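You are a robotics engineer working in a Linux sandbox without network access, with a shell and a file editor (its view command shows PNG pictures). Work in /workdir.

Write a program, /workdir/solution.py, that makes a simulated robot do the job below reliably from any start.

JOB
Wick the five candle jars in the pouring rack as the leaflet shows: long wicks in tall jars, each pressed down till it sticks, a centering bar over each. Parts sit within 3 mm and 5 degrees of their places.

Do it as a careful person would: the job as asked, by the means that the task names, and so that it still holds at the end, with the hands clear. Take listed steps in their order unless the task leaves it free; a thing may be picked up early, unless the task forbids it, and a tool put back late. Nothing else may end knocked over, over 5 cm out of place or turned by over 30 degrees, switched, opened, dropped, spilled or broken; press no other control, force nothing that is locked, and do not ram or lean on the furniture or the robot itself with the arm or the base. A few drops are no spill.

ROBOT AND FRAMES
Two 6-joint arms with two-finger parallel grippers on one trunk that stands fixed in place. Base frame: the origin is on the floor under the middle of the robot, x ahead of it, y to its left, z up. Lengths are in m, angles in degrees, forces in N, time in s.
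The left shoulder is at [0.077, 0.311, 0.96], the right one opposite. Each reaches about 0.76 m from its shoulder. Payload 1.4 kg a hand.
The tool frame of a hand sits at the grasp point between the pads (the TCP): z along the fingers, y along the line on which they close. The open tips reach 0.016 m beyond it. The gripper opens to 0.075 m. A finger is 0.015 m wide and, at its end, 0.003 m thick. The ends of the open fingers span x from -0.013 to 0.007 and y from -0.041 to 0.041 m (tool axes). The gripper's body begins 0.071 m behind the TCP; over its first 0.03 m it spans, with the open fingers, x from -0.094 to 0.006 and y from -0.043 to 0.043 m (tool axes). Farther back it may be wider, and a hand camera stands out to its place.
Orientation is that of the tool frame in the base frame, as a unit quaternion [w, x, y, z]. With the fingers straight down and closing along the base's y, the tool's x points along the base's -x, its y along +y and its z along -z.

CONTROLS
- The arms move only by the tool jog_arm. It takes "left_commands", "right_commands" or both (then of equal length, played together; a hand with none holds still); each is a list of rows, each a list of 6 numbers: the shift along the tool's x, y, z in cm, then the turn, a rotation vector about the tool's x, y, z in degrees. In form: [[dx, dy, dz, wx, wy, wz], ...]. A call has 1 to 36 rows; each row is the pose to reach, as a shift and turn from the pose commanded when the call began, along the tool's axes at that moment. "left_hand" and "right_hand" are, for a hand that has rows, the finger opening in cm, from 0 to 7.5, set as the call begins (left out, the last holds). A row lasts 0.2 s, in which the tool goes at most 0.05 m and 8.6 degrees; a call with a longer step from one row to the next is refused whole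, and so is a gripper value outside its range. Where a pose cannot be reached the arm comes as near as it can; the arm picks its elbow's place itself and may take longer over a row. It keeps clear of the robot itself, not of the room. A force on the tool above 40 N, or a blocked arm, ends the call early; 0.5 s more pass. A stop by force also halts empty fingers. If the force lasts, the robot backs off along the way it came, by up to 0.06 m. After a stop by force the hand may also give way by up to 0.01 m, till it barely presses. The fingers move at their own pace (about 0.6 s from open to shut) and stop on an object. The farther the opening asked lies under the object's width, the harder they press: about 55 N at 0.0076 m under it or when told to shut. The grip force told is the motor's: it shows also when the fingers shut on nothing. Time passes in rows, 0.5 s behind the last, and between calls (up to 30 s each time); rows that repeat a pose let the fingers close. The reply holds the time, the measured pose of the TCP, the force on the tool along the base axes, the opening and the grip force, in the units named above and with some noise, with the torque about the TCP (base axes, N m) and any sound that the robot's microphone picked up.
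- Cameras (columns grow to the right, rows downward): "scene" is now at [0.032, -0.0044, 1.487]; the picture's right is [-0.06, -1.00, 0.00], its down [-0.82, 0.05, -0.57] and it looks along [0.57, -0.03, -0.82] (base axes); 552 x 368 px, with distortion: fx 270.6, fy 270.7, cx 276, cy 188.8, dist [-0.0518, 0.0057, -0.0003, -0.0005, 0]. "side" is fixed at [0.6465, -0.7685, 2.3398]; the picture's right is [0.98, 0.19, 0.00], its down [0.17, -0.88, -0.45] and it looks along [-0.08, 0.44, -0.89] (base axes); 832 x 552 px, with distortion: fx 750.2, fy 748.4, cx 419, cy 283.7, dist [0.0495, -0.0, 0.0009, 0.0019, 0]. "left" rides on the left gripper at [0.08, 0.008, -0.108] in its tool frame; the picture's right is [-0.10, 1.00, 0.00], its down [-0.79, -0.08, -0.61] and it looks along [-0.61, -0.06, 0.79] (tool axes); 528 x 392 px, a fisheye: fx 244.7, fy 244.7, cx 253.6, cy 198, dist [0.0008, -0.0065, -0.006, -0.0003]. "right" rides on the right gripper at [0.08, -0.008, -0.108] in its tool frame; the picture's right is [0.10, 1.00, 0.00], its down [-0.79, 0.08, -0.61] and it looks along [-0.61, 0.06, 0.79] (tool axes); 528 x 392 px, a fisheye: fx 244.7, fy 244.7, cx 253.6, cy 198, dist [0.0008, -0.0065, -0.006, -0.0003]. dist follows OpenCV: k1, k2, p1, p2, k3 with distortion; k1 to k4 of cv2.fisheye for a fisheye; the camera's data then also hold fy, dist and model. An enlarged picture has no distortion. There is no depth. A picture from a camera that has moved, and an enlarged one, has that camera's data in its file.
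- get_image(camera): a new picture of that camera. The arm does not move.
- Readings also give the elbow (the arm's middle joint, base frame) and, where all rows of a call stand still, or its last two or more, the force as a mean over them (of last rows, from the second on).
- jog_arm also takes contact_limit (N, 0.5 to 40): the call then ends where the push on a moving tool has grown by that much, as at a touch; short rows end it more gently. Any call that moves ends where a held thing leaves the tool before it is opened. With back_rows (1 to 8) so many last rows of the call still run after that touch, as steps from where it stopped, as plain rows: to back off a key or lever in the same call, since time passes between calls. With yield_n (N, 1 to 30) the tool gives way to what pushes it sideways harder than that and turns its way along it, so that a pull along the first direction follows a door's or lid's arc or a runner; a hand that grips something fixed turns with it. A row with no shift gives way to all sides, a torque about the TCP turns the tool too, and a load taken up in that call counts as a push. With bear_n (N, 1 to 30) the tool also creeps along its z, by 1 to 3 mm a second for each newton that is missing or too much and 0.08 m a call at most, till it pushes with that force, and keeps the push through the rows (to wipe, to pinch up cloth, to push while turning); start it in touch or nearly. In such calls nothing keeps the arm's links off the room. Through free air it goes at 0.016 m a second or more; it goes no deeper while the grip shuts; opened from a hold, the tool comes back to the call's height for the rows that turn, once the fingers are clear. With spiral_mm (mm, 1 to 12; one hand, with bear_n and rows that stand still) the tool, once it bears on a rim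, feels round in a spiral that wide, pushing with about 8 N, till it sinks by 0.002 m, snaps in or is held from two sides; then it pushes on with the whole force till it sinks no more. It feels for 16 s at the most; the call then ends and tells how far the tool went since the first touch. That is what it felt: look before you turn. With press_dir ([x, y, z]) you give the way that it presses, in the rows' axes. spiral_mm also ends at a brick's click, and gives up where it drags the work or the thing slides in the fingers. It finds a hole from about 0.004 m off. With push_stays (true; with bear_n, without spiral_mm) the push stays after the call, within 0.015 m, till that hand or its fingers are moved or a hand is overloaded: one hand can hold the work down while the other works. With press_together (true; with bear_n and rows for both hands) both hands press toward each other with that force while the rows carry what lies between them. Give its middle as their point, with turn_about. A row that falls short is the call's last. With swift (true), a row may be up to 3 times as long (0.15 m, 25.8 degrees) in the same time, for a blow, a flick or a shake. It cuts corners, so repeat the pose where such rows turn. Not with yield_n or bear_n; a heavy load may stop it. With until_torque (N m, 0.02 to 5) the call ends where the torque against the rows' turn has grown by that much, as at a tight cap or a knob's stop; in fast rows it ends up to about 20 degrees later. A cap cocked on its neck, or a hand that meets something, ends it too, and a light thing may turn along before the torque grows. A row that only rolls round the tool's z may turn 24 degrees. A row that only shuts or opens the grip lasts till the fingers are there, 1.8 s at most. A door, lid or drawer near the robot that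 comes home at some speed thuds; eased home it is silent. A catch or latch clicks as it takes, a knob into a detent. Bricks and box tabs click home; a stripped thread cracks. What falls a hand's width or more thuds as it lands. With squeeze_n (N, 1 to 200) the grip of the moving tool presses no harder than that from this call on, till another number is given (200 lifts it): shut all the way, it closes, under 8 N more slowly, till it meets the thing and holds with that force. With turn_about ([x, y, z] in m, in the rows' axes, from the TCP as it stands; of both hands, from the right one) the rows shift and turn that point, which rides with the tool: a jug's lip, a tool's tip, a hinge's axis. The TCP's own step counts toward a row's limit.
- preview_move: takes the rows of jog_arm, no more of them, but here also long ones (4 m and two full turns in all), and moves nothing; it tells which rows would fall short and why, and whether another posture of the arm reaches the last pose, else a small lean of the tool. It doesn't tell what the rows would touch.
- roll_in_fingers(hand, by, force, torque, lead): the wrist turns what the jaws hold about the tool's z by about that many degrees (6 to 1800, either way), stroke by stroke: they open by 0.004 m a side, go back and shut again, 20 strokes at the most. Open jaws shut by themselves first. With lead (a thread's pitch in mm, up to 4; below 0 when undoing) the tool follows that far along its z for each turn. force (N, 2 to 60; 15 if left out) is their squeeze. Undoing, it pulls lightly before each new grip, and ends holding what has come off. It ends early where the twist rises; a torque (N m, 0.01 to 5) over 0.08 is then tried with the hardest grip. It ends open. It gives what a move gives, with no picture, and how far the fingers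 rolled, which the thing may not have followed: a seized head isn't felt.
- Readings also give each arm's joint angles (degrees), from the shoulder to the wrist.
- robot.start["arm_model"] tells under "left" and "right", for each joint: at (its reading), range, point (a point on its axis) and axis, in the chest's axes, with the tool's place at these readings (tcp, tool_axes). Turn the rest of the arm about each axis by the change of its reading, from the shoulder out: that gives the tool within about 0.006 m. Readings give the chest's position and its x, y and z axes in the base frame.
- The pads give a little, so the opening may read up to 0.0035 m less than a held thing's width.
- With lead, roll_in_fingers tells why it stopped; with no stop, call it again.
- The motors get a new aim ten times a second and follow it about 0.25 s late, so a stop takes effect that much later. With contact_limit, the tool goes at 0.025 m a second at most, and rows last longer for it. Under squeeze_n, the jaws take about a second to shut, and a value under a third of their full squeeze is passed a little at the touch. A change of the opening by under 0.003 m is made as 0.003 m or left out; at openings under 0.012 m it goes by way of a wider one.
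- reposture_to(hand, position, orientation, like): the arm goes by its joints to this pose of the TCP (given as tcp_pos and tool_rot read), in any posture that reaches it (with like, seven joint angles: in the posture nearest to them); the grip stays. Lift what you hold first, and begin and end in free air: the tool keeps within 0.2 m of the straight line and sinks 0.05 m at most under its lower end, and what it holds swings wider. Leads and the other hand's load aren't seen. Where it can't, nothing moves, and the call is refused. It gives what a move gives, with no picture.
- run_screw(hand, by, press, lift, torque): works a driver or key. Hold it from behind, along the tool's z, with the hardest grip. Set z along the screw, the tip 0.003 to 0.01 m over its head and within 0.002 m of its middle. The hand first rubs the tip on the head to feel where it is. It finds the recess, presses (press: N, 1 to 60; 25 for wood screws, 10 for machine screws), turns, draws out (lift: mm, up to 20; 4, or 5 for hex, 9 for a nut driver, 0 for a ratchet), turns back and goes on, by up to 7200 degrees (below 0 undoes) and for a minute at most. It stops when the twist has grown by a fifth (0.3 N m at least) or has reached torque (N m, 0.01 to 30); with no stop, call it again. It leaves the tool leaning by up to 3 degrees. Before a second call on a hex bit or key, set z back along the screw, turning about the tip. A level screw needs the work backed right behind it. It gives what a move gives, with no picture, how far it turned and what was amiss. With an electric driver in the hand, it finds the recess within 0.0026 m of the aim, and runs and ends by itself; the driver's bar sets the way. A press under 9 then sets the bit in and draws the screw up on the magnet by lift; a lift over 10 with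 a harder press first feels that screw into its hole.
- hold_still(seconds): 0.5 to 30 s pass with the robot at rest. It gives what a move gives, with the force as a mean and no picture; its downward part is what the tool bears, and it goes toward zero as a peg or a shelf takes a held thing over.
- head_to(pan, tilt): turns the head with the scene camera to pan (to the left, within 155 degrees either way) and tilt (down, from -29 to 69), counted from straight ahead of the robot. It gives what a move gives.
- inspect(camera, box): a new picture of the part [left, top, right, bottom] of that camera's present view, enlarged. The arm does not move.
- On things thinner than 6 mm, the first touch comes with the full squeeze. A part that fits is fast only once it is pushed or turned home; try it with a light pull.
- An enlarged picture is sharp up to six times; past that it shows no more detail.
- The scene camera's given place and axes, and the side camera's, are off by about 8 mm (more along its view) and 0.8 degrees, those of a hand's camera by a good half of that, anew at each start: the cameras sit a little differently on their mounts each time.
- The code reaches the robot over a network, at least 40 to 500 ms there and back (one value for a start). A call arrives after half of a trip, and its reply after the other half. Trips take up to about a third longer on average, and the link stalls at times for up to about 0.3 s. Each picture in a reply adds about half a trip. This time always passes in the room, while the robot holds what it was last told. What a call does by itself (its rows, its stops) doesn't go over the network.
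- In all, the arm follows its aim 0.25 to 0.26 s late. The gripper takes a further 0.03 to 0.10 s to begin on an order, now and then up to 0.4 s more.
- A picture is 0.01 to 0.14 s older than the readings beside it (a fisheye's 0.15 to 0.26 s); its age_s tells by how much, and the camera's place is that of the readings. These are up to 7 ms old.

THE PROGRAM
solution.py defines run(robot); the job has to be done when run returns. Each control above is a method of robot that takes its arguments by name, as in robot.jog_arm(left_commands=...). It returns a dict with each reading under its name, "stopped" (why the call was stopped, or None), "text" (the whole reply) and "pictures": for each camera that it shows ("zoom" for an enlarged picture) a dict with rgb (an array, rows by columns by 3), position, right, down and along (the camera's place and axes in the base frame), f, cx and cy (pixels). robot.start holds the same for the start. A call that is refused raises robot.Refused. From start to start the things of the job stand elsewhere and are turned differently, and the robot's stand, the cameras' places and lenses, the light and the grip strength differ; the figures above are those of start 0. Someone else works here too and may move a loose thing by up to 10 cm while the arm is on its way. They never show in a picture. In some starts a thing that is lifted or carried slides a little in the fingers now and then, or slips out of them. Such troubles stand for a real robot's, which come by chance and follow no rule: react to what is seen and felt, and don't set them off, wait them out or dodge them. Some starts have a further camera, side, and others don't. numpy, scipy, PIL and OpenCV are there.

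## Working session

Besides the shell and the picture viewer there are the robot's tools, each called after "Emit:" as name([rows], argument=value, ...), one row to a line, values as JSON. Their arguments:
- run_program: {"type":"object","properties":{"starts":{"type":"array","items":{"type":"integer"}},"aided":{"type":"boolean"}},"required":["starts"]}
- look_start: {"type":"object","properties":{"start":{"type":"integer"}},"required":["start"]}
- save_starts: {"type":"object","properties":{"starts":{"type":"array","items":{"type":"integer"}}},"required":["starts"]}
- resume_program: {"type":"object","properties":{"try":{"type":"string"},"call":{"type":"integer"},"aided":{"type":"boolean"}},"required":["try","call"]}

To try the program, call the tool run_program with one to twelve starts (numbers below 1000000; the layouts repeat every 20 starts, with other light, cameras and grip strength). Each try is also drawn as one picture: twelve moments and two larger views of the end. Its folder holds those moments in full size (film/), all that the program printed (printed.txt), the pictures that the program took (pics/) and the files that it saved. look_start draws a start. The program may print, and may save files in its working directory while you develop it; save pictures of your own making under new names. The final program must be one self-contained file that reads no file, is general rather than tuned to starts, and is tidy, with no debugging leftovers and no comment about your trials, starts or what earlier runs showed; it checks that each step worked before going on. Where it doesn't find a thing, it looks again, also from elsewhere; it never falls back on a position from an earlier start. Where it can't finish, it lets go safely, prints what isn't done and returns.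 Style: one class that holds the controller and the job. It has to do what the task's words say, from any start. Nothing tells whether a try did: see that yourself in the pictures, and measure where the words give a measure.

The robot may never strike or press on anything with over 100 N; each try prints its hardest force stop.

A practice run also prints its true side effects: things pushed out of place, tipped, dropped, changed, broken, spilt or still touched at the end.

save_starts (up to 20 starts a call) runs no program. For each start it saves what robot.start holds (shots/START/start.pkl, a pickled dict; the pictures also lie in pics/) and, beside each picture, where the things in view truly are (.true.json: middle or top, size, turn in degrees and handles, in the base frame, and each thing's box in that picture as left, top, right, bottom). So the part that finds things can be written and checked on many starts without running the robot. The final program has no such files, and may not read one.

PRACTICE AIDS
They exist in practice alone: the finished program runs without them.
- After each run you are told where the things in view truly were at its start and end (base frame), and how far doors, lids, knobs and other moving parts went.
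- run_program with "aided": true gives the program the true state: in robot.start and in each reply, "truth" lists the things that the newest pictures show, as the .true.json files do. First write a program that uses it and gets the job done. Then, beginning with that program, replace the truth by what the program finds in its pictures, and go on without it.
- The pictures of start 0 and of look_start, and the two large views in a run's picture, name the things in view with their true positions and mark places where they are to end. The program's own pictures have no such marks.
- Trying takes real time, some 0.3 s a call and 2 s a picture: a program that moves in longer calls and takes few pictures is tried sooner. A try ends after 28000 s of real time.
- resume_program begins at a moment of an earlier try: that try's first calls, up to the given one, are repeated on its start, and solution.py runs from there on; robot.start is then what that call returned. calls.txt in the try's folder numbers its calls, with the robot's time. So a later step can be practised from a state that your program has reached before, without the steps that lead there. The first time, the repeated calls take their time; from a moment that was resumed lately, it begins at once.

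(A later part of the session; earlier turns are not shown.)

```bash
cd /workdir && cat src/a_head.py
```

```text
"""Wick five candle jars in the pouring rack: jars, then wicks, then centering bars.

One Kalman filter holds the reading errors of both arms, the mounts of the hand
cameras and the pose of every part. It is fed by fitting edge models of the parts
to enlarged hand-camera pictures. The filter's world frame is the base frame,
shifted so that the top of the work board lies exactly at z = BOARD.
"""
import copy
import itertools
import time
from collections import Counter
from types import SimpleNamespace

import cv2
import numpy as np
from scipy.ndimage import gaussian_filter1d
from scipy.spatial import ConvexHull, cKDTree
from scipy.spatial.transform import Rotation

HANDS = ("left", "right")
OTHER = {"left": "right", "right": "left"}
JOINTS = [0, 1, 3, 4, 5, 6]             # the six joints among the seven readings
UP = np.array([0.0, 0.0, 1.0])
MM = 0.001
DEG = np.pi / 180

# Sizes (m). Each part's origin is the middle of its foot (the board's, of its top), z up.
BOARD, BOARD_THICKNESS, BOARD_HALF = 0.75, 0.011, (0.168, 0.378)
TABLE = BOARD - BOARD_THICKNESS
RACK_HALF = (0.195, 0.039)
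RACK_PLATE, RACK_PITCH, RING_TOP = 0.008, 0.078, 0.02
RING_OUTER, RING_MOUTH, RING_INNER, RING_INNER_TOP = 0.0329, 0.0274, 0.0255, 0.018
JAR_RADIUS, JAR_WALL, JAR_FLOOR = 0.025, 0.0031, 0.009
RING_BEVEL, LIP_BEVEL, BASE_BEVEL, TIP_BEVEL = 0.0007, 0.0013, 0.002, 0.0008
RECESS_MOUTH, RECESS_RADIUS, RECESS_FLOOR = 0.0124, 0.0094, 0.006       # takes the wick's tab
JAR_HEIGHT = {"short": 0.048, "tall": 0.066}
JAR_WEIGHT = {"short": 1.0, "tall": 1.2}                                # N
WICK_HEIGHT = {"short": 0.074, "tall": 0.092}
WICK_RADIUS, TAB_RADIUS, TAB_THICKNESS = 0.0015, 0.009, 0.001
COLLAR_RADIUS, COLLAR_FOOT, COLLAR_TOP = 0.0026, 0.003, 0.006
BAR_HALF = (0.033, 0.008)
BAR_UNDERSIDE, BAR_TOP, BAR_HOLE, BAR_BEVEL = 0.005, 0.013, 0.00225, 0.00015
FOOT_INNER, FOOT_CHAMFER = 0.0259, 0.0014
KINDS = ("jar", "wick", "bar")          # in the order of the leaflet's steps
LEAFLET_ORDER = ("short", "tall", "short", "tall", "short")     # of the jars along the rack
STATION_ORDER = (0, 2, 4, 1, 3)         # low jars first: that leaves the hand most room
STAND_FRONT, STAND_TOP, SHOULDER_RADIUS = 0.168, 0.83, 0.06     # the robot's own body

# The range of each thing's colour, as the logarithm of red over blue.
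WARMTH = {"rack": (-0.25, 0.18), "board": (0.22, 0.75), "tall jar": (-1.1, -0.18), "short jar": (0.09, 0.42),
          "wick": (-0.25, 0.24), "bar": (0.58, 1.4)}
FAIR_FIT, SURE_FIT = 0.5, 0.75          # shares of a model's edges found in a picture
NUDGE, SLIDE = (2.5 * MM, 3 * DEG), (6 * MM, 10 * DEG)   # how far a part may move unnoticed
LENS_FIELD = np.array([205, 185])       # pixels about a hand camera's axis that are worth enlarging
OPEN_BY = 0.014                         # the open fingers' room around a part
PICK_RISE = 0.045                       # how far above a grip the hand waits and looks
LEAST_BEND = 18 * DEG                   # of an elbow
PRESS_FORCES = (5, 10, 14, 17, 20, 23, 26, 29)      # N, raised till a wick sticks
GIVE = 0.33 * MM                        # per N: how far a pressing hand bends beyond what its motors tell
SNAP, POP = "snap", "pop"               # the sounds of a wick that sticks, and of one that comes off
# How a part is lowered into the mouth of its seat: how far, in what steps, and how exactly.
ENTRY = {"jar": (MM, 3 * MM, 0.8 * MM), "wick": (3 * MM, 4 * MM, 1.2 * MM), "bar": (5 * MM, 1.5 * MM, 0.6 * MM)}
PATIENCE = 7                            # failed tries at one step of the job
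STOP_COST = 2.5                         # of putting a part down on the way

# A finger in the tool frame, its pad at y = 0: the edges that its hand's camera sees, and
# sections (z, x of its back, thickness) from the tip to the root.
FINGER_OUTER_EDGE = np.array([(5.44, 2.83, 15), (5.71, 7.69, -13.3), (5.73, 22.55, -49)]) * MM
FINGER_BACK_EDGE = np.array([(-17.85, 0.06, 0), (-45.1, 1.88, -30)]) * MM
FINGER_TIP_EDGE = np.array([(4.25, 0.6, 16), (4.25, 1.4, 16)]) * MM
FINGER_SECTIONS = np.array([(16.3, -4, 3), (-13.3, -31, 8), (-34, -51, 17), (-49, -88, 23),
                            (-73, -94, 24)]) * MM

# An arm's share of the filter's state, and how well each entry is known at first.
OFFSET, SAG, BASE, TIP, MOUNT, PLAY = (slice(0, 6), slice(6, 10), slice(10, 16),
                                       slice(16, 19), slice(19, 25), slice(25, 31))
PLAY_SPREAD = np.array([0.5 * MM] * 3 + [0.1 * DEG] * 3)
ARM_SPREAD = np.r_[np.array([1, 1.2, 1.2, 3, 2.5, 3]) * DEG, np.array([0.8, 1.0, 1.6, 2]) * DEG,
                   [12 * MM] * 3, [0.3 * DEG] * 3, [0.6 * MM] * 3,
                   [4.5 * MM] * 3, [0.5 * DEG] * 3, PLAY_SPREAD]
STIFFNESS = np.array([80, 80, 80, 12, 10, 10])          # of the joints, N m per radian
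USUAL_SAG = np.array([2.3, -2.0, 5.5, 6.5]) * DEG       # per metre of lever


# ---------------------------------------------------------------- geometry

def unit(v):
    return v / np.maximum(np.linalg.norm(v, axis=-1, keepdims=True), 1e-12)


def turn(vector):
    """The rotation matrix of a rotation vector."""
    return cv2.Rodrigues(np.asarray(vector, float))[0]


def frame(position=(0, 0, 0), rotation=None):
    pose = np.eye(4)
    pose[:3, 3] = position
    if rotation is not None:
        pose[:3, :3] = rotation
    return pose


def inverse(pose):
    return frame(-pose[:3, :3].T @ pose[:3, 3], pose[:3, :3].T)


def carry(pose, points):
    return np.asarray(points) @ pose[..., :3, :3].swapaxes(-1, -2) + pose[..., None, :3, 3].squeeze(
        -2 if pose.ndim == 2 else ())


def nudged(pose, twist):
    """A pose shifted, and turned about its own origin, along its parent's axes."""
    return frame(pose[:3, 3] + twist[:3], turn(twist[3:]) @ pose[:3, :3])


def shifted(poses, shift):
    poses = poses.copy()
    poses[..., :3, 3] += shift
    return poses


def twist_between(start, end):
    rotation = Rotation.from_matrix(end[:3, :3] @ start[:3, :3].T)
    return np.r_[end[:3, 3] - start[:3, 3], rotation.as_rotvec()]


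def between(start, end, shift, angle):
    """Poses on the straight way from start to end, in steps no longer than given."""
    twist = twist_between(start, end)
    count = int(max(np.linalg.norm(twist[:3]) / shift, np.linalg.norm(twist[3:]) / angle)) + 1
    return [nudged(start, twist * step / count) for step in range(1, count + 1)]


def waypoints(legs, extra):
    """Some of the poses of a path, and one more."""
    return sum(legs, [])[::-3] + [extra]


def capped(vector, length):
    return vector * min(1, length / max(np.linalg.norm(vector), 1e-12))


def lever(arm):
    """Maps a twist about one point to the same motion about a point `arm` away."""
    matrix = np.eye(6)
    matrix[:3, 3:] = np.cross(np.eye(3), arm).T
    return matrix


def twice(rotation):
    return np.kron(np.eye(2), rotation)


def tilt_of(pose):
    return np.arccos(np.clip(pose[2, 2], -1, 1))


def yaw_of(pose):
    return np.arctan2(pose[1, 0], pose[0, 0])


def level_frame(position, yaw=0.0):
    return frame(position, turn(UP * yaw))


def tool_frame(position, heading, lean):
    """Fingers down, the camera looking along `heading`, the tips leaning that way by `lean`."""
    return frame(position, turn(UP * heading) @ turn([0, np.pi - lean, 0]))


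def way_out(tool):
    """The direction nearest to up in which open fingers slide off what lies between them."""
    return unit(UP - tool[:3, 1] * tool[2, 1])


def extent(twist):
    """How far a twist shifts, and how far it turns."""
    return np.linalg.norm(twist.reshape(2, 3), axis=1)


def convex(corners):
    """A convex solid as its corners and bounding planes."""
    corners = np.array(corners, float)
    return corners, np.unique(ConvexHull(corners).equations.round(6), axis=0)


def block(xs, ys, zs):
    return convex(list(itertools.product(xs, ys, zs)))


def finger(side):
    return [convex([(x, side * y, z) for z, back, thickness in pair
                    for x in (back, 0.006) for y in (0, thickness)])
            for pair in zip(FINGER_SECTIONS, FINGER_SECTIONS[1:])]


FINGERS = {side: finger(side) for side in (-1, 1)}
PALM = [block((-0.094, 0.006), (-0.05, 0.05), (-0.101, -0.071)),
        block((-0.094, -0.010), (-0.036, 0.036), (-0.27, -0.101))]
CAMERA_BODY = [block((0.072, 0.106), (-0.022, 0.022), (-0.134, -0.100)),
               block((-0.02, 0.08), (-0.014, 0.014), (-0.126, -0.108))]
BAR_BODY = block((-BAR_HALF[0], BAR_HALF[0]), (-BAR_HALF[1], BAR_HALF[1]), (BAR_UNDERSIDE, BAR_TOP))
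BOARD_BODY = block((-BOARD_HALF[0], BOARD_HALF[0]), (-BOARD_HALF[1], BOARD_HALF[1]),
                   (-BOARD_THICKNESS, 0))
# Balls (x, y, z, radius) in the tool frame that cover a hand.
HAND_BALLS = np.array([(-0.01, 0, -0.015, 0.05), (-0.044, 0, -0.085, 0.08), (0.03, 0, -0.117, 0.03),
                       (0.09, 0, -0.117, 0.035), (-0.044, 0, -0.17, 0.055)])


def hand_solids(opening, camera=True):
    """The hand as (solid, its shift in the tool frame)."""
    solids = [(solid, np.array([0, side * opening / 2, 0]))
              for side in (-1, 1) for solid in FINGERS[side]]
    return solids + [(solid, np.zeros(3)) for solid in PALM + (CAMERA_BODY if camera else [])]


def hand_gaps(tools, opening, points, most=0.02):
    """How far, up to `most`, each of a stack of tool poses keeps the hand from the points."""
    gaps = np.full(len(tools), most)
    if len(tools) and len(points):
        points = points[cKDTree(tools[:, :3, 3]).query(points)[0] < 0.25]
        local = ((points - tools[:, None, :3, 3]) @ tools[:, :3, :3]).astype(np.float32)
        which, near = np.nonzero(np.abs(local[..., 1]) < max(0.05, opening / 2 + 0.025) + most)
        local = local[which, near]
        for (corners, planes), shift in hand_solids(opening):
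            boxed = ((local > corners.min(0) + shift - most)
                     & (local < corners.max(0) + shift + most)).all(1)
            outside = ((local[boxed] - shift) @ planes[:, :3].T + planes[:, 3]).max(1)
            np.minimum.at(gaps, which[boxed], outside)
    return gaps


def hand_corners(opening):
    return np.vstack([corners + shift for (corners, _), shift in hand_solids(opening)])


def hidden_by_solid(eye, points, planes, margin):
    """Which sight lines pass through a convex solid grown by `margin`."""
    start = planes[:, :3] @ eye + planes[:, 3] - margin
    rate = (points - eye) @ planes[:, :3].T
    rate[np.abs(rate) < 1e-12] = 1e-12
    crossing = -start / rate
    enter = np.where(rate < 0, crossing, 0).max(1)
    leave = np.where(rate > 0, crossing, 1).min(1)
    return np.maximum(enter, 0) < np.minimum(leave, 1)


def hidden_by_tube(eye, points, inner, outer, low, high):
    """Which sight lines pass through the wall of an upright tube."""
    ray = points - eye
    rise = np.where(np.abs(ray[:, 2]) < 1e-9, 1e-9, ray[:, 2])
    ends = np.sort([(low - eye[2]) / rise, (high - eye[2]) / rise], axis=0)
    enter, leave = np.maximum(ends[0], 0), np.minimum(ends[1], 1)
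    flat = ray[:, :2]
    nearest = np.clip(-(flat @ eye[:2]) / np.maximum((flat ** 2).sum(1), 1e-12), enter, leave)
    near, first, last = (np.linalg.norm(eye[:2] + t[:, None] * flat, axis=1)
                         for t in (nearest, enter, leave))
    return (enter < leave) & (near < outer) & (np.maximum(first, last) > inner)


def hidden_by_part(part, eye, points, own):
    """Which points (in the part's frame) the part hides; `own` for points on its own edges."""
    grow = -0.9 * MM if own else 0.7 * MM
    if part.kind == "jar":
        top = part.height + (-0.6 * MM if own else grow)
        return (hidden_by_tube(eye, points, JAR_RADIUS - JAR_WALL - grow, JAR_RADIUS + grow, MM, top)
                | hidden_by_tube(eye, points, -1, JAR_RADIUS + grow, MM, RECESS_FLOOR - MM))
    if part.kind == "wick":
        return hidden_by_tube(eye, points, -1, WICK_RADIUS + grow, 0, part.height + grow)
    if part.kind == "bar":
        return hidden_by_solid(eye, points, BAR_BODY[1], -0.3 * MM if own else grow)
    if part.kind == "board":
        return hidden_by_solid(eye, points, BOARD_BODY[1], -3 * MM)
    walls = ((RING_INNER, RING_INNER_TOP), (RING_MOUTH, RING_TOP))
    return np.any([hidden_by_tube(eye - seat, points - seat, inner - grow, RING_OUTER + grow, MM, top + grow / 2)
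                   for seat in map(ring_seat, range(5)) for inner, top in walls], axis=0)


def ring_seat(index):
    return np.array([(index - 2) * RACK_PITCH, 0, 0])


# ---------------------------------------------------------------- edge models
# A row is a point, its tangent, the radius of the rounding whose outline is seen
# there, and two directions: the edge shows if the eye lies towards either of them.

def circle_edge(radius, z, count, rounding=0.0, outward=0.0, upward=1.0, middle=(0, 0, 0)):
    angle = (np.arange(count) + 0.5) * 2 * np.pi / count
    radial = np.c_[np.cos(angle), np.sin(angle), 0 * angle]
    facing = outward * radial + upward * UP
    return np.c_[middle + radius * radial + z * UP, np.cross(UP, radial),
                 np.full(count, rounding), facing, facing]


def line_edge(start, end, count, rounding=0.0, faces=((0, 0, 0), (0, 0, 0))):
    start, end = np.array(start, float), np.array(end, float)
    points = start + np.outer((np.arange(count) + 0.5) / count, end - start)
    return np.c_[points, np.tile(np.r_[unit(end - start), rounding, faces[0], faces[1]], (count, 1))]


def rod_edges(radius, low, high, count):
    return [line_edge(UP * low, UP * high, count, side * radius) for side in (-1, 1)]


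def block_edges(low, high, spacing):
    low, high, axes, edges = np.array(low), np.array(high), np.eye(3), []
    for a, b, c in ((0, 1, 2), (1, 2, 0), (2, 0, 1)):
        for i, j in itertools.product((0, 1), repeat=2):
            start = low + (high - low) * (axes[b] * i + axes[c] * j)
            length = high[a] - low[a]
            edges.append(line_edge(start, start + axes[a] * length, max(2, round(length / spacing)),
                                   faces=(axes[b] * (2 * i - 1), axes[c] * (2 * j - 1))))
    return edges


def rack_edges():
    edges = block_edges((-RACK_HALF[0], -RACK_HALF[1], 0), (*RACK_HALF, RACK_PLATE), 0.012)
    edges = [edge for edge in edges if edge[0, 2] > RACK_PLATE - 1e-6]
    for seat in map(ring_seat, range(5)):
        edges += [circle_edge(RING_OUTER - RING_BEVEL, RING_TOP - RING_BEVEL, 44, -RING_BEVEL, middle=seat),
                  circle_edge(RING_MOUTH, RING_TOP, 24, middle=seat),
                  circle_edge(RING_INNER, RING_INNER_TOP, 44, outward=-1, upward=1, middle=seat),
                  circle_edge(RING_INNER, RACK_PLATE, 24, outward=-1, upward=-0.25, middle=seat)]
    return edges


def board_edges():
    return block_edges(BOARD_BODY[0].min(0), BOARD_BODY[0].max(0), 0.006)


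def jar_edges(height):
    inner, lip, foot = JAR_RADIUS - JAR_WALL, LIP_BEVEL, BASE_BEVEL
    return [circle_edge(JAR_RADIUS - lip, height - lip, 80, -lip, outward=-1, upward=0.1),
            circle_edge(inner + lip, height - lip, 80, lip, outward=1, upward=0.1),
            circle_edge(inner, JAR_FLOOR, 36, outward=-1, upward=0),
            circle_edge(RECESS_MOUTH, JAR_FLOOR, 24),
            circle_edge(RECESS_RADIUS, RECESS_FLOOR, 16),
            circle_edge(JAR_RADIUS - foot, foot, 40, -foot, outward=1, upward=0),
            circle_edge(JAR_RADIUS - foot, foot, 40, foot, outward=-1, upward=-0.1),
            *rod_edges(JAR_RADIUS, 0.002, height - 0.002, 14)]


def wick_edges(height):
    return [circle_edge(TAB_RADIUS, TAB_THICKNESS, 48, outward=-1, upward=0),
            circle_edge(TAB_RADIUS, TAB_THICKNESS / 2, 48, outward=1, upward=0),
            circle_edge(WICK_RADIUS - TIP_BEVEL, height - TIP_BEVEL, 20, -TIP_BEVEL, outward=-1, upward=0),
            *rod_edges(COLLAR_RADIUS, COLLAR_FOOT, COLLAR_TOP, 3),
            *rod_edges(WICK_RADIUS, COLLAR_TOP + 0.002, height - 0.001, round(height / 0.003))]


def bar_edges():
    (length, width), cut = BAR_HALF, FOOT_CHAMFER
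    edges = block_edges(np.array([-length, -width, BAR_UNDERSIDE]) + BAR_BEVEL,
                        np.array([length, width, BAR_TOP]) - BAR_BEVEL, 0.0025)
    for low, high in ((-length, -FOOT_INNER), (FOOT_INNER, length)):
        sides = block_edges((low, -width, cut), (high, width, BAR_UNDERSIDE), 0.0018)
        sole = block_edges((low + cut, cut - width, 0), (high - cut, width - cut, cut), 0.0025)
        edges += [edge for edge in sides if edge[0, 2] < BAR_UNDERSIDE - 1e-6]
        edges += [np.c_[edge[:, :7], np.tile(-UP, (len(edge), 2))] for edge in sole if edge[0, 2] < 1e-6]
    return edges + [circle_edge(BAR_HOLE, BAR_TOP, 20),
                    circle_edge(BAR_HOLE, BAR_UNDERSIDE, 20, upward=-1)]


def numbered(edges):
    """Edges as one table, each row ending in the number of its edge."""
    return np.vstack([np.c_[edge, np.full(len(edge), number)] for number, edge in enumerate(edges)])


RING_ZONE = circle_edge(RING_OUTER + 0.012, 0, 12)[:, :3]


def finger_edges(opening):
    edges = []
    for side in (-1, 1):
        for line, count in ((FINGER_OUTER_EDGE, 20), (FINGER_BACK_EDGE, 16), (FINGER_TIP_EDGE, 3)):
            line = (line + [0, opening / 2, 0]) * [1, side, 1]
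            edges += [line_edge(start + 0.08 * (end - start), end - 0.08 * (end - start), count)
                      for start, end in zip(line, line[1:])]
    return edges


def outline(edges, eye):
    """Where the edges are seen from `eye`, and which of them face it."""
    middle, tangent, rounding = edges[:, :3], edges[:, 3:6], edges[:, 6:7]
    sight = middle - eye
    facing = np.minimum((sight * edges[:, 7:10]).sum(1), (sight * edges[:, 10:13]).sum(1)) <= 0
    across = sight - tangent * (sight * tangent).sum(1, keepdims=True)
    sine = np.minimum(np.abs(rounding) / np.linalg.norm(across, axis=1, keepdims=True), 0.99)
    across = unit(across)
    points = (middle + rounding * np.sqrt(1 - sine ** 2) * np.cross(tangent, across)
              - np.abs(rounding) * sine * across)
    return points, facing


def surface_points(kind, height):
    """Points on a part's surface, for keeping clear of it."""
    if kind == "jar":
        rings = [circle_edge(JAR_RADIUS, z, 24) for z in np.linspace(0, height, 6)]
    elif kind == "wick":
        rings = [circle_edge(TAB_RADIUS, 0, 8), line_edge((0, 0, 0), UP * (height + 0.003), 16)]
    elif kind == "bar":
        rings = block_edges((-BAR_HALF[0], -BAR_HALF[1], 0), (*BAR_HALF, BAR_TOP), 0.008)
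    elif kind == "board":
        rings = [edge for edge in board_edges() if edge[0, 2] > -1e-6]
    else:
        rings = [circle_edge(RING_OUTER, height, 24, middle=ring_seat(k)) for k in range(5)]
        rings += block_edges((-RACK_HALF[0], -RACK_HALF[1], 0), (*RACK_HALF, RACK_PLATE), 0.015)
    return np.vstack(rings)[:, :3]


def colour_points(kind, height):
    """Points at which a part shows its own colour from any side."""
    if kind == "jar":
        return np.vstack([circle_edge(0.016, z, 4)[:, :3] for z in np.linspace(0.008, height - 0.005, 3)])
    if kind == "wick":
        return circle_edge(0.006, TAB_THICKNESS, 8)[:, :3]
    (length, width), z = {"bar": (BAR_HALF, 0.009), "rack": (RACK_HALF, RACK_PLATE), "board": (BOARD_HALF, 0)}[kind]
    return np.array([(x * length, y * width, z) for x in np.linspace(-0.85, 0.85, 6) for y in (-0.5, 0.5)])


def name_of(kind, size):
    return f"{size} {kind}" if kind in ("jar", "wick") else kind


def new_part(kind, size=None):
    height = {"jar": JAR_HEIGHT.get(size), "wick": WICK_HEIGHT.get(size),
              "bar": BAR_TOP, "rack": RING_TOP, "board": 0.0}[kind]
    edges = {"jar": lambda: jar_edges(height), "wick": lambda: wick_edges(height),
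             "bar": bar_edges, "rack": rack_edges, "board": board_edges}[kind]()
    name = name_of(kind, size)
    part = SimpleNamespace(kind=kind, size=size, name=name, height=height, edges=numbered(edges),
                           skin=surface_points(kind, height), swatch=colour_points(kind, height),
                           warmth=WARMTH.get(name) or WARMTH[kind], round=kind in ("jar", "wick"),
                           weight=JAR_WEIGHT[size] if kind == "jar" else 0.0)
    part.grips = grips(part) if kind in KINDS else []
    return part


def symmetries(part):
    """Turns about a part's axis that leave it looking the same."""
    count = 2 if part.kind == "bar" else 24
    return np.array([level_frame((0, 0, 0), 2 * np.pi * k / count) for k in range(count)])


def nearest_spin(part, pose):
    """The turn about its axis, of those that leave a part looking the same, that is nearest to a pose's."""
    yaw = yaw_of(pose)
    return level_frame((0, 0, 0), yaw if part.round else np.pi * round(yaw / np.pi))


def attitudes(kind, fallen):
    """The ways in which a part may stand, or lie if `fallen`: rolls about its x axis and yaws to try."""
    standing, lying = {
        "jar": ([(0, [0]), (18, range(0, 360, 36))], [(90, range(0, 360, 15)), (180, [0])]),
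        "wick": ([(0, [0])], [(96, range(0, 360, 4))]),
        "bar": ([(0, range(0, 180, 6)), (180, range(0, 180, 6))], [(90, range(0, 360, 6))])}[kind]
    return standing + lying * fallen


def resting(part, attitude, spot):
    """The pose of a part, turned as `attitude`, that lies on a level top with its middle over `spot`."""
    lowest = (part.skin @ attitude.T)[:, 2].min()
    return frame(spot - UP * lowest - attitude[:, 2] * [1, 1, 0] * part.height / 2, attitude)


def grips(part):
    """Ways to hold a part: the tool's pose in the part's frame, the width held and a cost."""
    if part.kind == "jar":
        spots = [(UP * (part.height - depth), 0, 2 * JAR_RADIUS, 0.004, cost)
                 for depth, cost in ((0.014, 0), (0.008, 0.5))]
    elif part.kind == "wick":
        spots = [(UP * (part.height - depth), 0, 2 * WICK_RADIUS, along, cost)
                 for depth, along, cost in ((0.011, 0.005, 0), (0.012, 0.0135, 1.5), (0.03, 0.013, 2))]
    else:
        middle = (BAR_UNDERSIDE + BAR_TOP) / 2
        spots = [((x, 0, middle), heading, width, along, cost + extra)
                 for x, heading, width, cost in ((0, 0, 2 * BAR_HALF[1], 0), (-0.013, 0, 2 * BAR_HALF[1], 0.8),
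                                                 (0.013, 0, 2 * BAR_HALF[1], 0.8),
                                                 (0, np.pi / 2, 2 * BAR_HALF[0], 0.4))
                 for along, extra in ((0.0100, 0), (0.0125, 0.3), (0.0145, 0.8))]
    ways = []
    for point, heading, width, along, cost in spots:
        pad = frame([(0.016 - along) / 3, 0, -along])
        tools = np.array([tool_frame(point, heading, lean) @ pad
                          for lean in np.arange(-180, 180, 5) * DEG])
        tools = tools[hand_gaps(tools, width + 0.012, part.skin) > 0.004]
        ways.append(SimpleNamespace(tools=tools, width=width, cost=cost))
    return ways


# ---------------------------------------------------------------- arm kinematics

def arm_geometry(start, hand):
    """The joints' axes in the base frame, with the arm stretched ahead at right angles."""
    model = start["arm_model"][hand]
    chest = frame(start["chest position"], np.array(start["chest axes"]).T)
    tool = frame(model["tcp"], Rotation.from_matrix(np.array(model["tool_axes"]).T).as_matrix())
    arm = SimpleNamespace(zero=np.radians(model["at"])[JOINTS], tool=chest @ tool,
                          limits=np.radians(model["range"])[JOINTS],
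                          points=carry(chest, np.array(model["point"])[JOINTS]),
                          axes=unit(np.array(model["axis"])[JOINTS] @ chest[:3, :3].T))
    zero = np.radians([0, 0, 90, 0, 90, 0])
    arm.tool, arm.points, arm.axes = forward(arm, zero)
    arm.zero = zero
    return arm


def forward(arm, joints):
    """The tool's pose, and a point and the direction of each joint's axis."""
    moved, points, axes = np.eye(4), [], []
    for point, axis, angle in zip(arm.points, arm.axes, joints - arm.zero):
        points.append(carry(moved, point))
        axes.append(moved[:3, :3] @ axis)
        rotation = turn(axis * angle)
        moved = moved @ frame(point - rotation @ point, rotation)
    return moved @ arm.tool, np.array(points), np.array(axes)


def backward(arm, poses):
    """Joint angles (elbow up) for a stack of tool poses, and how far the elbow is bent."""
    points = arm.points
    wrist_home = np.array([points[4, 0], points[0, 1], points[5, 2]])
    wrist = poses[:, :3, :3] @ carry(inverse(arm.tool), wrist_home) + poses[:, :3, 3]
    swing = np.arctan2(wrist[:, 1] - points[0, 1], wrist[:, 0] - points[0, 0])
    unswing = Rotation.from_rotvec(-np.outer(swing, UP)).as_matrix()
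    change = unswing @ poses[:, :3, :3] @ arm.tool[:3, :3].T
    pitch = np.arctan2(-change[:, 2, 0], change[:, 0, 0])
    pitch = np.where(pitch < -np.pi / 2, pitch + 2 * np.pi, pitch)
    side = np.arcsin(np.clip(change[:, 1, 0], -1, 1))
    roll = np.arctan2(-change[:, 1, 2], change[:, 1, 1])
    flat = points[:, 0] + 1j * points[:, 2]
    upper, lower = flat[2] - flat[1], flat[3] - flat[2]
    radius = np.hypot(*(wrist[:, :2] - points[0, :2]).T)
    span = (points[0, 0] + radius + 1j * wrist[:, 2] - flat[1]
            - (wrist_home[0] + 1j * wrist_home[2] - flat[3]) * np.exp(-1j * pitch))
    cosine = (abs(span) ** 2 - abs(upper) ** 2 - abs(lower) ** 2) / (2 * abs(upper) * abs(lower))
    bend = np.arccos(np.clip(cosine, -1, 1))
    elbow = np.maximum(bend, LEAST_BEND) + np.angle(lower / upper)
    shoulder = np.angle((upper + lower * np.exp(-1j * elbow)) / span)
    signs = np.sign(arm.axes[range(6), [2, 1, 1, 1, 2, 0]])
    joints = arm.zero + signs * np.c_[swing, shoulder, elbow, pitch - shoulder - elbow, side, roll]
    return joints, bend
```

```bash
cd /workdir && cat src/b_vision.py src/c_filter.py
```

```text
# ---------------------------------------------------------------- pictures

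def camera_pose(picture):
    axes = np.c_[picture["right"], picture["down"], picture["along"]]
    return frame(picture["position"], Rotation.from_matrix(axes).as_matrix())


def project(picture, camera, points):
    """The pixels at which a camera at this pose sees the points."""
    x, y, z = np.moveaxis((points - camera[:3, 3]) @ camera[:3, :3], -1, 0)
    if picture.get("model") == "fisheye":
        off_axis = np.maximum(np.hypot(x, y), 1e-9)
        angle = np.arctan2(off_axis, z)
        bent = np.minimum(angle, 1.3) ** 2
        scale = angle * np.polyval([*picture["dist"][::-1], 1], bent) / off_axis
    else:
        scale = 1 / np.maximum(z, 1e-3)
    return np.stack([picture["cx"] + picture["f"] * x * scale,
                     picture["cy"] + picture["f"] * y * scale], axis=-1)


def picture_size(picture):
    return np.array(picture["rgb"].shape[1::-1])


def in_picture(picture, pixels):
    return ((pixels > 3) & (pixels < picture_size(picture) - 4)).all(-1)


def sample(image, pixels):
    pixels = pixels.astype(np.float32)
    return cv2.remap(image, pixels[..., 0], pixels[..., 1], cv2.INTER_LINEAR,
                     borderMode=cv2.BORDER_REPLICATE)


def edge_field(image, floor):
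    """Edge strength (0 to 1) times the cosine and sine of twice the edge normal's angle."""
    across = cv2.Sobel(image, cv2.CV_32F, 1, 0, scale=1 / 8)
    down = cv2.Sobel(image, cv2.CV_32F, 0, 1, scale=1 / 8)
    xx, yy, xy = (across ** 2).sum(2), (down ** 2).sum(2), (across * down).sum(2)
    return np.dstack([xx - yy, 2 * xy]) / (xx + yy + floor ** 2)[..., None]


def edge_maps(view, shrink):
    """How well an edge of each of 12 directions fits at each pixel of the shrunk picture."""
    if shrink not in view.maps:
        small, free = (cv2.resize(image, None, fx=1 / shrink, fy=1 / shrink, interpolation=cv2.INTER_AREA)
                       for image in (view.image, view.free))
        field = edge_field(small, 0.03) * free[..., None]
        field[[0, -1]] = field[:, [0, -1]] = 0
        strength = np.linalg.norm(field, axis=2)
        angles = np.arange(12) * np.pi / 6
        view.maps[shrink] = np.array([
            np.maximum(2 * (field @ np.float32([np.cos(a), np.sin(a)])) - strength, -0.3 * strength)
            for a in angles])
    return view.maps[shrink]


def outline_scores(view, pixels, normals, shrink):
    """How well outlines lie on edges; `pixels` is indexed by point, outline and coordinate."""
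    maps = edge_maps(view, shrink)
    spots = (pixels.astype(np.float32) + 0.5) / shrink - 0.5
    direction = np.round(np.arctan2(normals[:, 1], normals[:, 0]) * 12 / np.pi).astype(int) % 12
    spots[..., 1] = spots[..., 1].clip(0, maps.shape[1] - 1) + direction[:, None] * maps.shape[1]
    return cv2.remap(maps.reshape(-1, maps.shape[2]), spots, None, cv2.INTER_NEAREST).mean(0)


def square_grid(reach, pitch):
    steps = np.arange(-np.ceil(reach / pitch), np.ceil(reach / pitch) + 1) * pitch
    return np.stack(np.meshgrid(steps, steps), axis=2).reshape(-1, 2).astype(np.float32)


def best_shift(view, seen, reach, shrink):
    """The shift in the picture, up to `reach` pixels, that lays an outline best on edges."""
    every, shifts = 1 + len(seen.pixels) // 90, square_grid(min(reach, 85 * shrink), shrink)
    scores = outline_scores(view, seen.pixels[::every, None] + shifts, seen.normals[::every], shrink)
    return scores.max(), shifts[scores.argmax()]


def off_colour(view, part, pixels):
    """How far the colours at some pixels lie outside a part's range."""
    warmth = sample(view.warmth, pixels)
    return np.maximum(np.maximum(part.warmth[0] - warmth, warmth - part.warmth[1]), 0)


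def colour_error(view, fit):
    if len(fit.swatch) < 3:
        return 0.0
    return np.median(off_colour(view, fit.part, project(view.picture, fit.camera, fit.swatch)[None]))


def own_edges(view, fit):
    """For each edge point of a fit, how well it is found on an edge that no other part has claimed."""
    return fit.support * sample(view.free, project(view.picture, fit.camera, fit.points)[None])[0]


def merit(view, fit):
    """How sure it is that a fit shows a part."""
    return own_edges(view, fit).mean() * min(1, fit.share + 0.4) - 0.002 * fit.strain - 3 * colour_error(view, fit)


def evidence(view, fit):
    """How much of a picture a fit explains; of rival fits, the right one explains most."""
    return (own_edges(view, fit) - 0.38).sum() - 0.3 * fit.strain


def edge_peaks(view, pixels, normals, reach):
    """Edges along each normal: half-pixel offsets, strengths (0 to 1) and exact offsets."""
    offsets = np.arange(-2 * reach - 3, 2 * reach + 4) / 2
    line = pixels[:, None] + offsets[:, None] * normals[:, None]
    along = normals[:, None, ::-1] * [1, -1]
    profile = sum(sample(view.image, line + k * along) for k in (-3, -1.5, 0, 1.5, 3)) / 5
    slope = np.linalg.norm(profile[:, 3:] - profile[:, :-3], axis=2) / 1.5
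    before, here, after = slope[:, :-2], slope[:, 1:-1], slope[:, 2:]
    offsets = offsets[1:-4] + 0.75
    strength = np.where((here >= before) & (here > after), here ** 2 / (here ** 2 + view.grain ** 2), 0)
    exact = offsets + 0.25 * (before - after) / np.minimum(before - 2 * here + after, -1e-9)
    return offsets, strength, np.where(strength > 0, exact, offsets)


def settle(peaks, slopes, noise, prior, pull, starts, widths):
    """Pull trial twists onto the nearest edges, ever more sharply; return the best.

    `slopes` tells how each edge point moves along its normal with a twist. Also returns
    each point's edge offset and its support (0 to 1) at the best twist.
    """
    offsets, strength, exact = peaks
    points, twists = np.arange(len(slopes)), starts
    products = (slopes[:, :, None] * slopes[:, None, :]).reshape(-1, 36)

    def lookup(table):
        index = np.round((twists @ slopes.T - offsets[0]) * 2).astype(int)
        return table[points, np.clip(index, 0, len(offsets) - 1)]

    for width in widths:
        mass, moment = (gaussian_filter1d(table, 2 * width, axis=1, mode="constant") * 5 * width
                        for table in (strength, strength * exact))
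        target, support = moment / np.maximum(mass, 1e-9), np.minimum(mass, 1)
        for _ in range(3):
            weight = lookup(support) / (noise ** 2 + 2 * max(width - widths[-1], 0) ** 2)
            normal = (weight @ products).reshape(-1, 6, 6) + prior
            right = (weight * lookup(target)) @ slopes + prior @ pull
            twists = np.linalg.solve(normal, right[..., None])[..., 0]
    strain = (((twists - pull) @ prior) * (twists - pull)).sum(1)
    best = np.argmax(lookup(support).mean(1) - 0.004 * strain)
    return twists[best], lookup(target)[best], lookup(support)[best]


class CandleWicker:
    """The controller and the job."""

    def __init__(self, robot):
        self.robot = robot
        self.reply = robot.start
        self.random = np.random.default_rng(0)
        self.parts = []
        self.rack = None
        self.board = None
        self.stations = [{} for _ in LEAFLET_ORDER]
        self.models = {kind: [new_part(kind, size) for size in ((None,) if kind == "bar" else JAR_HEIGHT)]
                       for kind in KINDS}
        self.wanted = Counter(name_of(kind, size) for kind in KINDS for size in LEAFLET_ORDER)
        self.looked_at = []             # spots of the bench, and the directions they were seen along
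        self.leads = []                 # where missing parts were last
        self.fallen = None              # a part that has just slipped out of a hand
        self.doubted = None             # a station at which something may have gone wrong
        self.attempt = None             # the hand and tool pose of the present step
        self.mishaps = []               # those of the steps that failed
        self.failures = Counter()
        self.sounds = []                # heard during the present step
        self.arms = {}
        self.unrest = 0                 # seconds to wait till a picture shows the arms at rest
        size = len(ARM_SPREAD)
        self.state = np.zeros(2 * size)
        self.covariance = np.diag(np.tile(ARM_SPREAD, 2) ** 2)
        for number, hand in enumerate(HANDS):
            arm = self.arms[hand] = arm_geometry(robot.start, hand)
            arm.states = np.arange(size) + number * size
            arm.reading = arm.command = self.reading(hand)
            arm.opening = robot.start[f"{hand}_width"]
            arm.holding = None
            arm.trim = np.zeros(6)
            arm.lens = robot.start["pictures"][hand]
            arm.mount = inverse(arm.reading) @ camera_pose(arm.lens)
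            self.state[arm.states[SAG]] = USUAL_SAG

    # ------------------------------------------------------------ the filter

    def reading(self, hand):
        w, x, y, z = self.reply[f"{hand}_tool_rot"]
        return frame(self.reply[f"{hand}_tcp_pos"], Rotation.from_quat([x, y, z, w]).as_matrix())

    def true_tool(self, hand, reading):
        """Where the tool truly is at a reading, and how that depends on the state."""
        arm = self.arms[hand]
        own = self.state[arm.states]
        joints = backward(arm, reading[None])[0][0]
        nominal, points, axes = forward(arm, joints)
        load = (np.cross(carry(nominal, [0, 0, -0.1]) - points, -UP) * axes).sum(1)[1:5]
        tool, points, axes = forward(arm, joints + own[OFFSET] + np.r_[0, own[SAG] * load, 0])
        tool = tool @ inverse(nominal) @ reading @ frame(own[TIP])
        foot = frame(arm.points[0])
        tool = nudged(nudged(foot, own[BASE]) @ inverse(foot) @ tool, own[PLAY])
        by_joint = np.vstack([np.cross(axes, tool[:3, 3] - own[BASE][:3] - points).T, axes.T])
        slopes = np.zeros((6, len(self.state)))
        slopes[:, arm.states] = np.hstack([
            by_joint, by_joint[:, 1:5] * load, lever(tool[:3, 3] - arm.points[0]),
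            twice(tool[:3, :3])[:, :3], np.zeros((6, 6)), np.eye(6)])
        return tool, slopes

    def chained(self, parent, pose, states):
        """A frame given in its parent's frame: its world pose and dependence on the state."""
        origin, parent_slopes = self.locate(parent)
        world = origin @ pose
        slopes = lever(world[:3, 3] - origin[:3, 3]) @ parent_slopes
        slopes[:, states] += twice(origin[:3, :3])
        return world, slopes

    def locate(self, item):
        """World pose, and its dependence on the state, of a part, a hand or the world (None)."""
        if item is None:
            return np.eye(4), np.zeros((6, len(self.state)))
        if isinstance(item, str):
            return self.true_tool(item, self.arms[item].reading)
        return self.chained(item.parent, nudged(item.pose, self.state[item.states]), item.states)

    def where(self, item):
        return self.locate(item)[0]

    def camera(self, hand):
        arm = self.arms[hand]
        states = arm.states[MOUNT]
        return self.chained(hand, nudged(arm.mount, self.state[states]), states)

    def relative(self, hand, item):
        """The camera's pose, an item's pose, and how the item moves as that camera sees it."""
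        (camera, camera_slopes), (pose, slopes) = self.camera(hand), self.locate(item)
        return camera, pose, slopes - lever(pose[:3, 3] - camera[:3, 3]) @ camera_slopes

    def add_part(self, part, pose, spread):
        """Enter a part at a world pose, or start its estimate afresh there."""
        if not hasattr(part, "states"):
            part.states = np.arange(6) + len(self.state)
            self.state = np.r_[self.state, np.zeros(6)]
            self.covariance = np.pad(self.covariance, (0, 6))
        if not any(part is known for known in self.parts):
            self.parts.append(part)
        part.pose, part.parent, part.play, part.flat = pose, None, NUDGE, not part.grips
        self.state[part.states] = 0
        self.covariance[part.states] = self.covariance[:, part.states] = 0
        self.loosen(part, spread)

    def loosen(self, part, spread, axes=np.eye(3)):
        """Allow for a part having moved by `spread` along and about the given world axes."""
        mapping = twice(self.where(part.parent)[:3, :3].T @ axes) * np.array(spread)
        self.covariance[np.ix_(part.states, part.states)] += mapping @ mapping.T

    def attach(self, part, parent):
        """From now on the part moves with `parent`."""
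        (pose, slopes), (origin, parent_slopes) = self.locate(part), self.locate(parent)
        mapping = np.eye(len(self.state))
        mapping[part.states] = twice(origin[:3, :3].T) @ (
            slopes - lever(pose[:3, 3] - origin[:3, 3]) @ parent_slopes)
        self.covariance = mapping @ self.covariance @ mapping.T
        part.pose, part.parent, part.flat = inverse(origin) @ pose, parent, False
        self.state[part.states] = 0

    def correct(self, measure):
        """An iterated Kalman step; `measure` gives errors of unit spread and their slopes."""
        before = self.state.copy()
        for _ in range(3):
            error, slopes = measure()
            error = error + slopes @ (self.state - before)
            shared = self.covariance @ slopes.T
            gain = shared @ np.linalg.inv(slopes @ shared + np.eye(len(error)))
            self.state = before + gain @ error
        self.covariance -= gain @ shared.T
        self.covariance = (self.covariance + self.covariance.T) / 2
        for part in self.parts:
            twist, axis = self.state[part.states], part.pose[:3, 2]
            twist[3:] -= part.round * axis * (axis @ twist[3:])
            part.pose = nudged(part.pose, twist)
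            self.state[part.states] = 0

    def constrain(self, part, support, pose, spread):
        """The part lies at `pose` in the frame of `support`, within `spread` per axis."""
        def measure():
            (actual, slopes), (origin, origin_slopes) = self.locate(part), self.locate(support)
            weights = twice(origin[:3, :3].T) / np.array(spread)[:, None]
            slopes = slopes - lever(actual[:3, 3] - origin[:3, 3]) @ origin_slopes
            return weights @ twist_between(actual, origin @ pose), weights @ slopes
        self.correct(measure)

    def note_motion(self, hand, reading):
        """The part of an arm's error that no model explains is forgotten as the arm moves on."""
        arm = self.arms[hand]
        change = twist_between(arm.reading, reading)
        travel = np.linalg.norm(change[:3]) + 0.2 * np.linalg.norm(change[3:])
        arm.reading = reading
        if travel > 0.3 * MM:
            kept, states = np.exp(-0.02 - travel / 0.2), arm.states[PLAY]
            self.state[states] *= kept
            self.covariance[states] *= kept
            self.covariance[:, states] *= kept
            self.covariance[states, states] += (1 - kept ** 2) * PLAY_SPREAD ** 2

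    # ------------------------------------------------------------ seeing

    def new_view(self, hand, picture):
        self.note_motion(hand, camera_pose(picture) @ inverse(self.arms[hand].mount))
        image = cv2.GaussianBlur(np.log(picture["rgb"].astype(np.float32) + 20), (0, 0), 0.8)
        steps = np.linalg.norm(np.diff(image[::3], axis=1), axis=2)
        grain = max(0.008, 2.5 * float(np.percentile(steps, 40)))
        return SimpleNamespace(hand=hand, picture=picture, image=image, grain=grain, maps={},
                               warmth=image[..., 0] - image[..., 2], free=np.ones(image.shape[:2], np.float32))

    def look(self, hand, points):
        """A picture from a hand, enlarged to show the given world points."""
        time.sleep(self.unrest)
        self.unrest = 0
        lens = self.arms[hand].lens
        pixels = project(lens, self.camera(hand)[0], points)
        low = np.array([lens["cx"], lens["cy"]]) - LENS_FIELD
        high = np.minimum(low + 2 * LENS_FIELD, picture_size(lens) - 1)
        pixels = np.clip(pixels, low, high)
        half = np.maximum(np.ptp(pixels, axis=0) / 2 + 8, 40)
        middle = np.clip((pixels.min(0) + pixels.max(0)) / 2, low + 40, high - 40)
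        box = np.r_[np.maximum(middle - half, low), np.minimum(middle + half, high)]
        reply = self.robot.inspect(camera=hand, box=[int(side) for side in box])
        return self.new_view(hand, reply["pictures"]["zoom"])

    def screens(self, but=None):
        """A test for which world points are hidden from an eye by the hands or known parts."""
        hands = [(inverse(self.where(hand)), hand_solids(self.arms[hand].opening, camera=False))
                 for hand in HANDS]
        others = [(part, self.where(part)) for part in self.parts if part is not but]

        def hidden(eye, points):
            result = np.zeros(len(points), bool)
            for into, solids in hands:
                local_eye, local = carry(into, eye), carry(into, points)
                for (_, planes), shift in solids:
                    result |= hidden_by_solid(local_eye - shift, local - shift, planes, 0.8 * MM)
            rays = unit(points - eye)
            for part, pose in others:
                offset = carry(pose, UP * part.height / 2) - eye
                if part.kind in ("rack", "board") or np.linalg.norm(np.cross(rays, offset), axis=1).min() < 0.05:
                    into = inverse(pose)
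                    result |= hidden_by_part(part, carry(into, eye), carry(into, points), own=False)
            return result
        return hidden

    def seen_edges(self, view, camera, part, pose, hidden):
        """The part's visible edge points: their places, pixels, normals and edge numbers, and
        their share of all that face the camera."""
        eye = carry(inverse(pose), camera[:3, 3])
        points, facing = outline(part.edges, eye)
        if part.kind != "fingers":
            facing &= ~hidden_by_part(part, eye, points, own=True)
        points, tangents = carry(pose, points[facing]), part.edges[facing, 3:6] @ pose[:3, :3].T
        pixels = project(view.picture, camera, points)
        along = project(view.picture, camera, points + 1e-4 * tangents) - pixels
        shown = in_picture(view.picture, pixels)
        if hidden is not None and shown.any():
            shown[shown] = ~hidden(camera[:3, 3], points[shown])
        return SimpleNamespace(points=points[shown], pixels=pixels[shown], share=shown.mean(),
                               normals=unit(along[shown, ::-1] * [1, -1]),
                               numbers=part.edges[facing, -1][shown].astype(int))

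    def pixel_slopes(self, view, camera, pose, points):
        """How the points' pixels move with a twist of the part."""
        pixels = project(view.picture, camera, points)
        by_shift = np.stack([project(view.picture, camera, points + 1e-5 * axis) - pixels
                             for axis in np.eye(3)], axis=2) / 1e-5
        return np.concatenate([by_shift, np.cross((points - pose[:3, 3])[:, None], by_shift)], axis=2)

    def refine(self, view, camera, part, pose, expected, spread, reach, hidden):
        """Fit a part's edges from a pose that is within `reach` pixels of the truth."""
        prior = np.linalg.inv(spread)
        for trials, reach in ((40, reach), (12, min(reach, 4)), (1, 2)):
            seen = self.seen_edges(view, camera, part, pose, hidden)
            count = len(seen.points)
            if count < 15:
                return None
            slopes = np.einsum("ni,nij->nj", seen.normals, self.pixel_slopes(view, camera, pose, seen.points))
            scale = np.linalg.norm(slopes[:, :3], axis=1)
            noise = np.hypot(0.25, 0.08 * MM * scale) * np.sqrt(max(count / 25, 1))
            width = float(np.clip(0.2 * MM * np.median(scale), 0.7, 1.6))
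            scatter = np.linalg.inv(prior + 15 * slopes.T @ slopes / count / reach ** 2)
            starts = self.random.normal(size=(trials, 6)) @ np.linalg.cholesky(scatter).T
            starts[0] = 0
            widths = [w for w in (reach / 3, reach / 5) if w > width] + [width]
            twist, target, support = settle(edge_peaks(view, seen.pixels, seen.normals, int(reach) + 3),
                                            slopes, noise, prior, twist_between(pose, expected), starts, widths)
            pose = nudged(pose, twist)
        # Besides the noise of its points, each edge as a whole may lie a little off the model.
        weights = np.sqrt(support) / noise
        bias = np.eye(seen.numbers.max() + 1)[seen.numbers] * (weights * np.hypot(0.2, 0.15 * MM * scale))[:, None]
        sizes = (bias ** 2).sum(0)
        rows = np.c_[slopes, target - slopes @ twist] * weights[:, None]
        rows -= bias @ (((1 - (1 + sizes) ** -0.5) / np.maximum(sizes, 1e-12))[:, None] * (bias.T @ rows))
        left, values, right = np.linalg.svd(rows[:, :6], full_matrices=False)
        strain, swatch = twist_between(expected, pose), carry(pose, part.swatch)
        if hidden is not None:
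            swatch = swatch[in_picture(view.picture, project(view.picture, camera, swatch))
                            & ~hidden(camera[:3, 3], swatch)]
        return SimpleNamespace(pose=pose, camera=camera, quality=support.mean(), share=seen.share,
                               strain=strain @ prior @ strain, weights=values[:, None] * right,
                               error=left.T @ rows[:, 6], points=seen.points, support=support, part=part,
                               expected=expected, spread=spread, swatch=swatch)

    def match(self, view, camera, part, guess, spread, hidden):
        """The best fit of a part near a guessed pose, or None if it is out of sight."""
        points = self.seen_edges(view, camera, part, guess, None).points
        if len(points) < 15:
            return None
        moves = self.pixel_slopes(view, camera, guess, points[::4])
        mean = moves.mean(0)
        shift_spread = mean @ spread @ mean.T
        by_shift = spread @ mean.T @ np.linalg.inv(shift_spread)
        rest = spread - by_shift @ mean @ spread
        reach = 3 * np.sqrt(np.linalg.eigvalsh(shift_spread)[-1])
        warp = 2.5 * np.sqrt(np.einsum("nij,jk,nik->n", moves, rest, moves).mean())
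        if max(reach, warp) < 8:
            return self.refine(view, camera, part, guess, guess, spread, max(reach, warp, 4), hidden)
        size = np.ptp(project(view.picture, camera, points), axis=0).max()
        shrink, trials = int(np.clip(max(reach / 25, size / 130), 1, 6)), []
        for number in range(int(np.clip((warp / shrink) ** 2, 1, 80))):
            twist = self.random.multivariate_normal(np.zeros(6), rest, check_valid="ignore")
            pose = nudged(guess, twist) if number else guess
            seen = self.seen_edges(view, camera, part, pose, hidden)
            if len(seen.pixels) >= 15:
                score, shift = best_shift(view, seen, reach, shrink)
                trials.append((score, nudged(pose, by_shift @ shift)))
        fits = [self.refine(view, camera, part, pose, guess, spread,
                            np.clip(warp, 2 + shrink, 4 + 2.5 * shrink), hidden)
                for _, pose in sorted(trials, key=lambda trial: -trial[0])[:4]]
        return max(filter(None, fits), key=lambda fit: fit.quality - 0.004 * fit.strain, default=None)

    def misfit(self, hand, item, fit):
        """How a fit differs from the filter's estimate: errors of unit spread and their slopes."""
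        camera, pose, slopes = self.relative(hand, item)
        weights = fit.weights @ twice(fit.camera[:3, :3] @ camera[:3, :3].T)
        seen = camera @ inverse(fit.camera) @ fit.pose
        return weights @ twist_between(pose, seen) + fit.error, weights @ slopes

    def surprise(self, hand, item, fit):
        error, slopes = self.misfit(hand, item, fit)
        return error @ np.linalg.solve(slopes @ self.covariance @ slopes.T + np.eye(6), error)

    def absorb(self, hand, item, fit):
        """Feed a fit of a part, or of the hand's own fingers, to the filter."""
        self.correct(lambda: self.misfit(hand, item, fit))

    def fit_known(self, view, item, model=None, slack=np.repeat([0.15 * MM, 0.15 * DEG], 3)):
        """Fit a part (or another model in the item's place) where the filter expects it."""
        camera, pose, slopes = self.relative(view.hand, item)
        spread = 2 * slopes @ self.covariance @ slopes.T + np.diag(slack ** 2)
        hidden = None if item in HANDS else self.screens(but=item)
        return self.match(view, camera, model or item, pose, spread, hidden)
```

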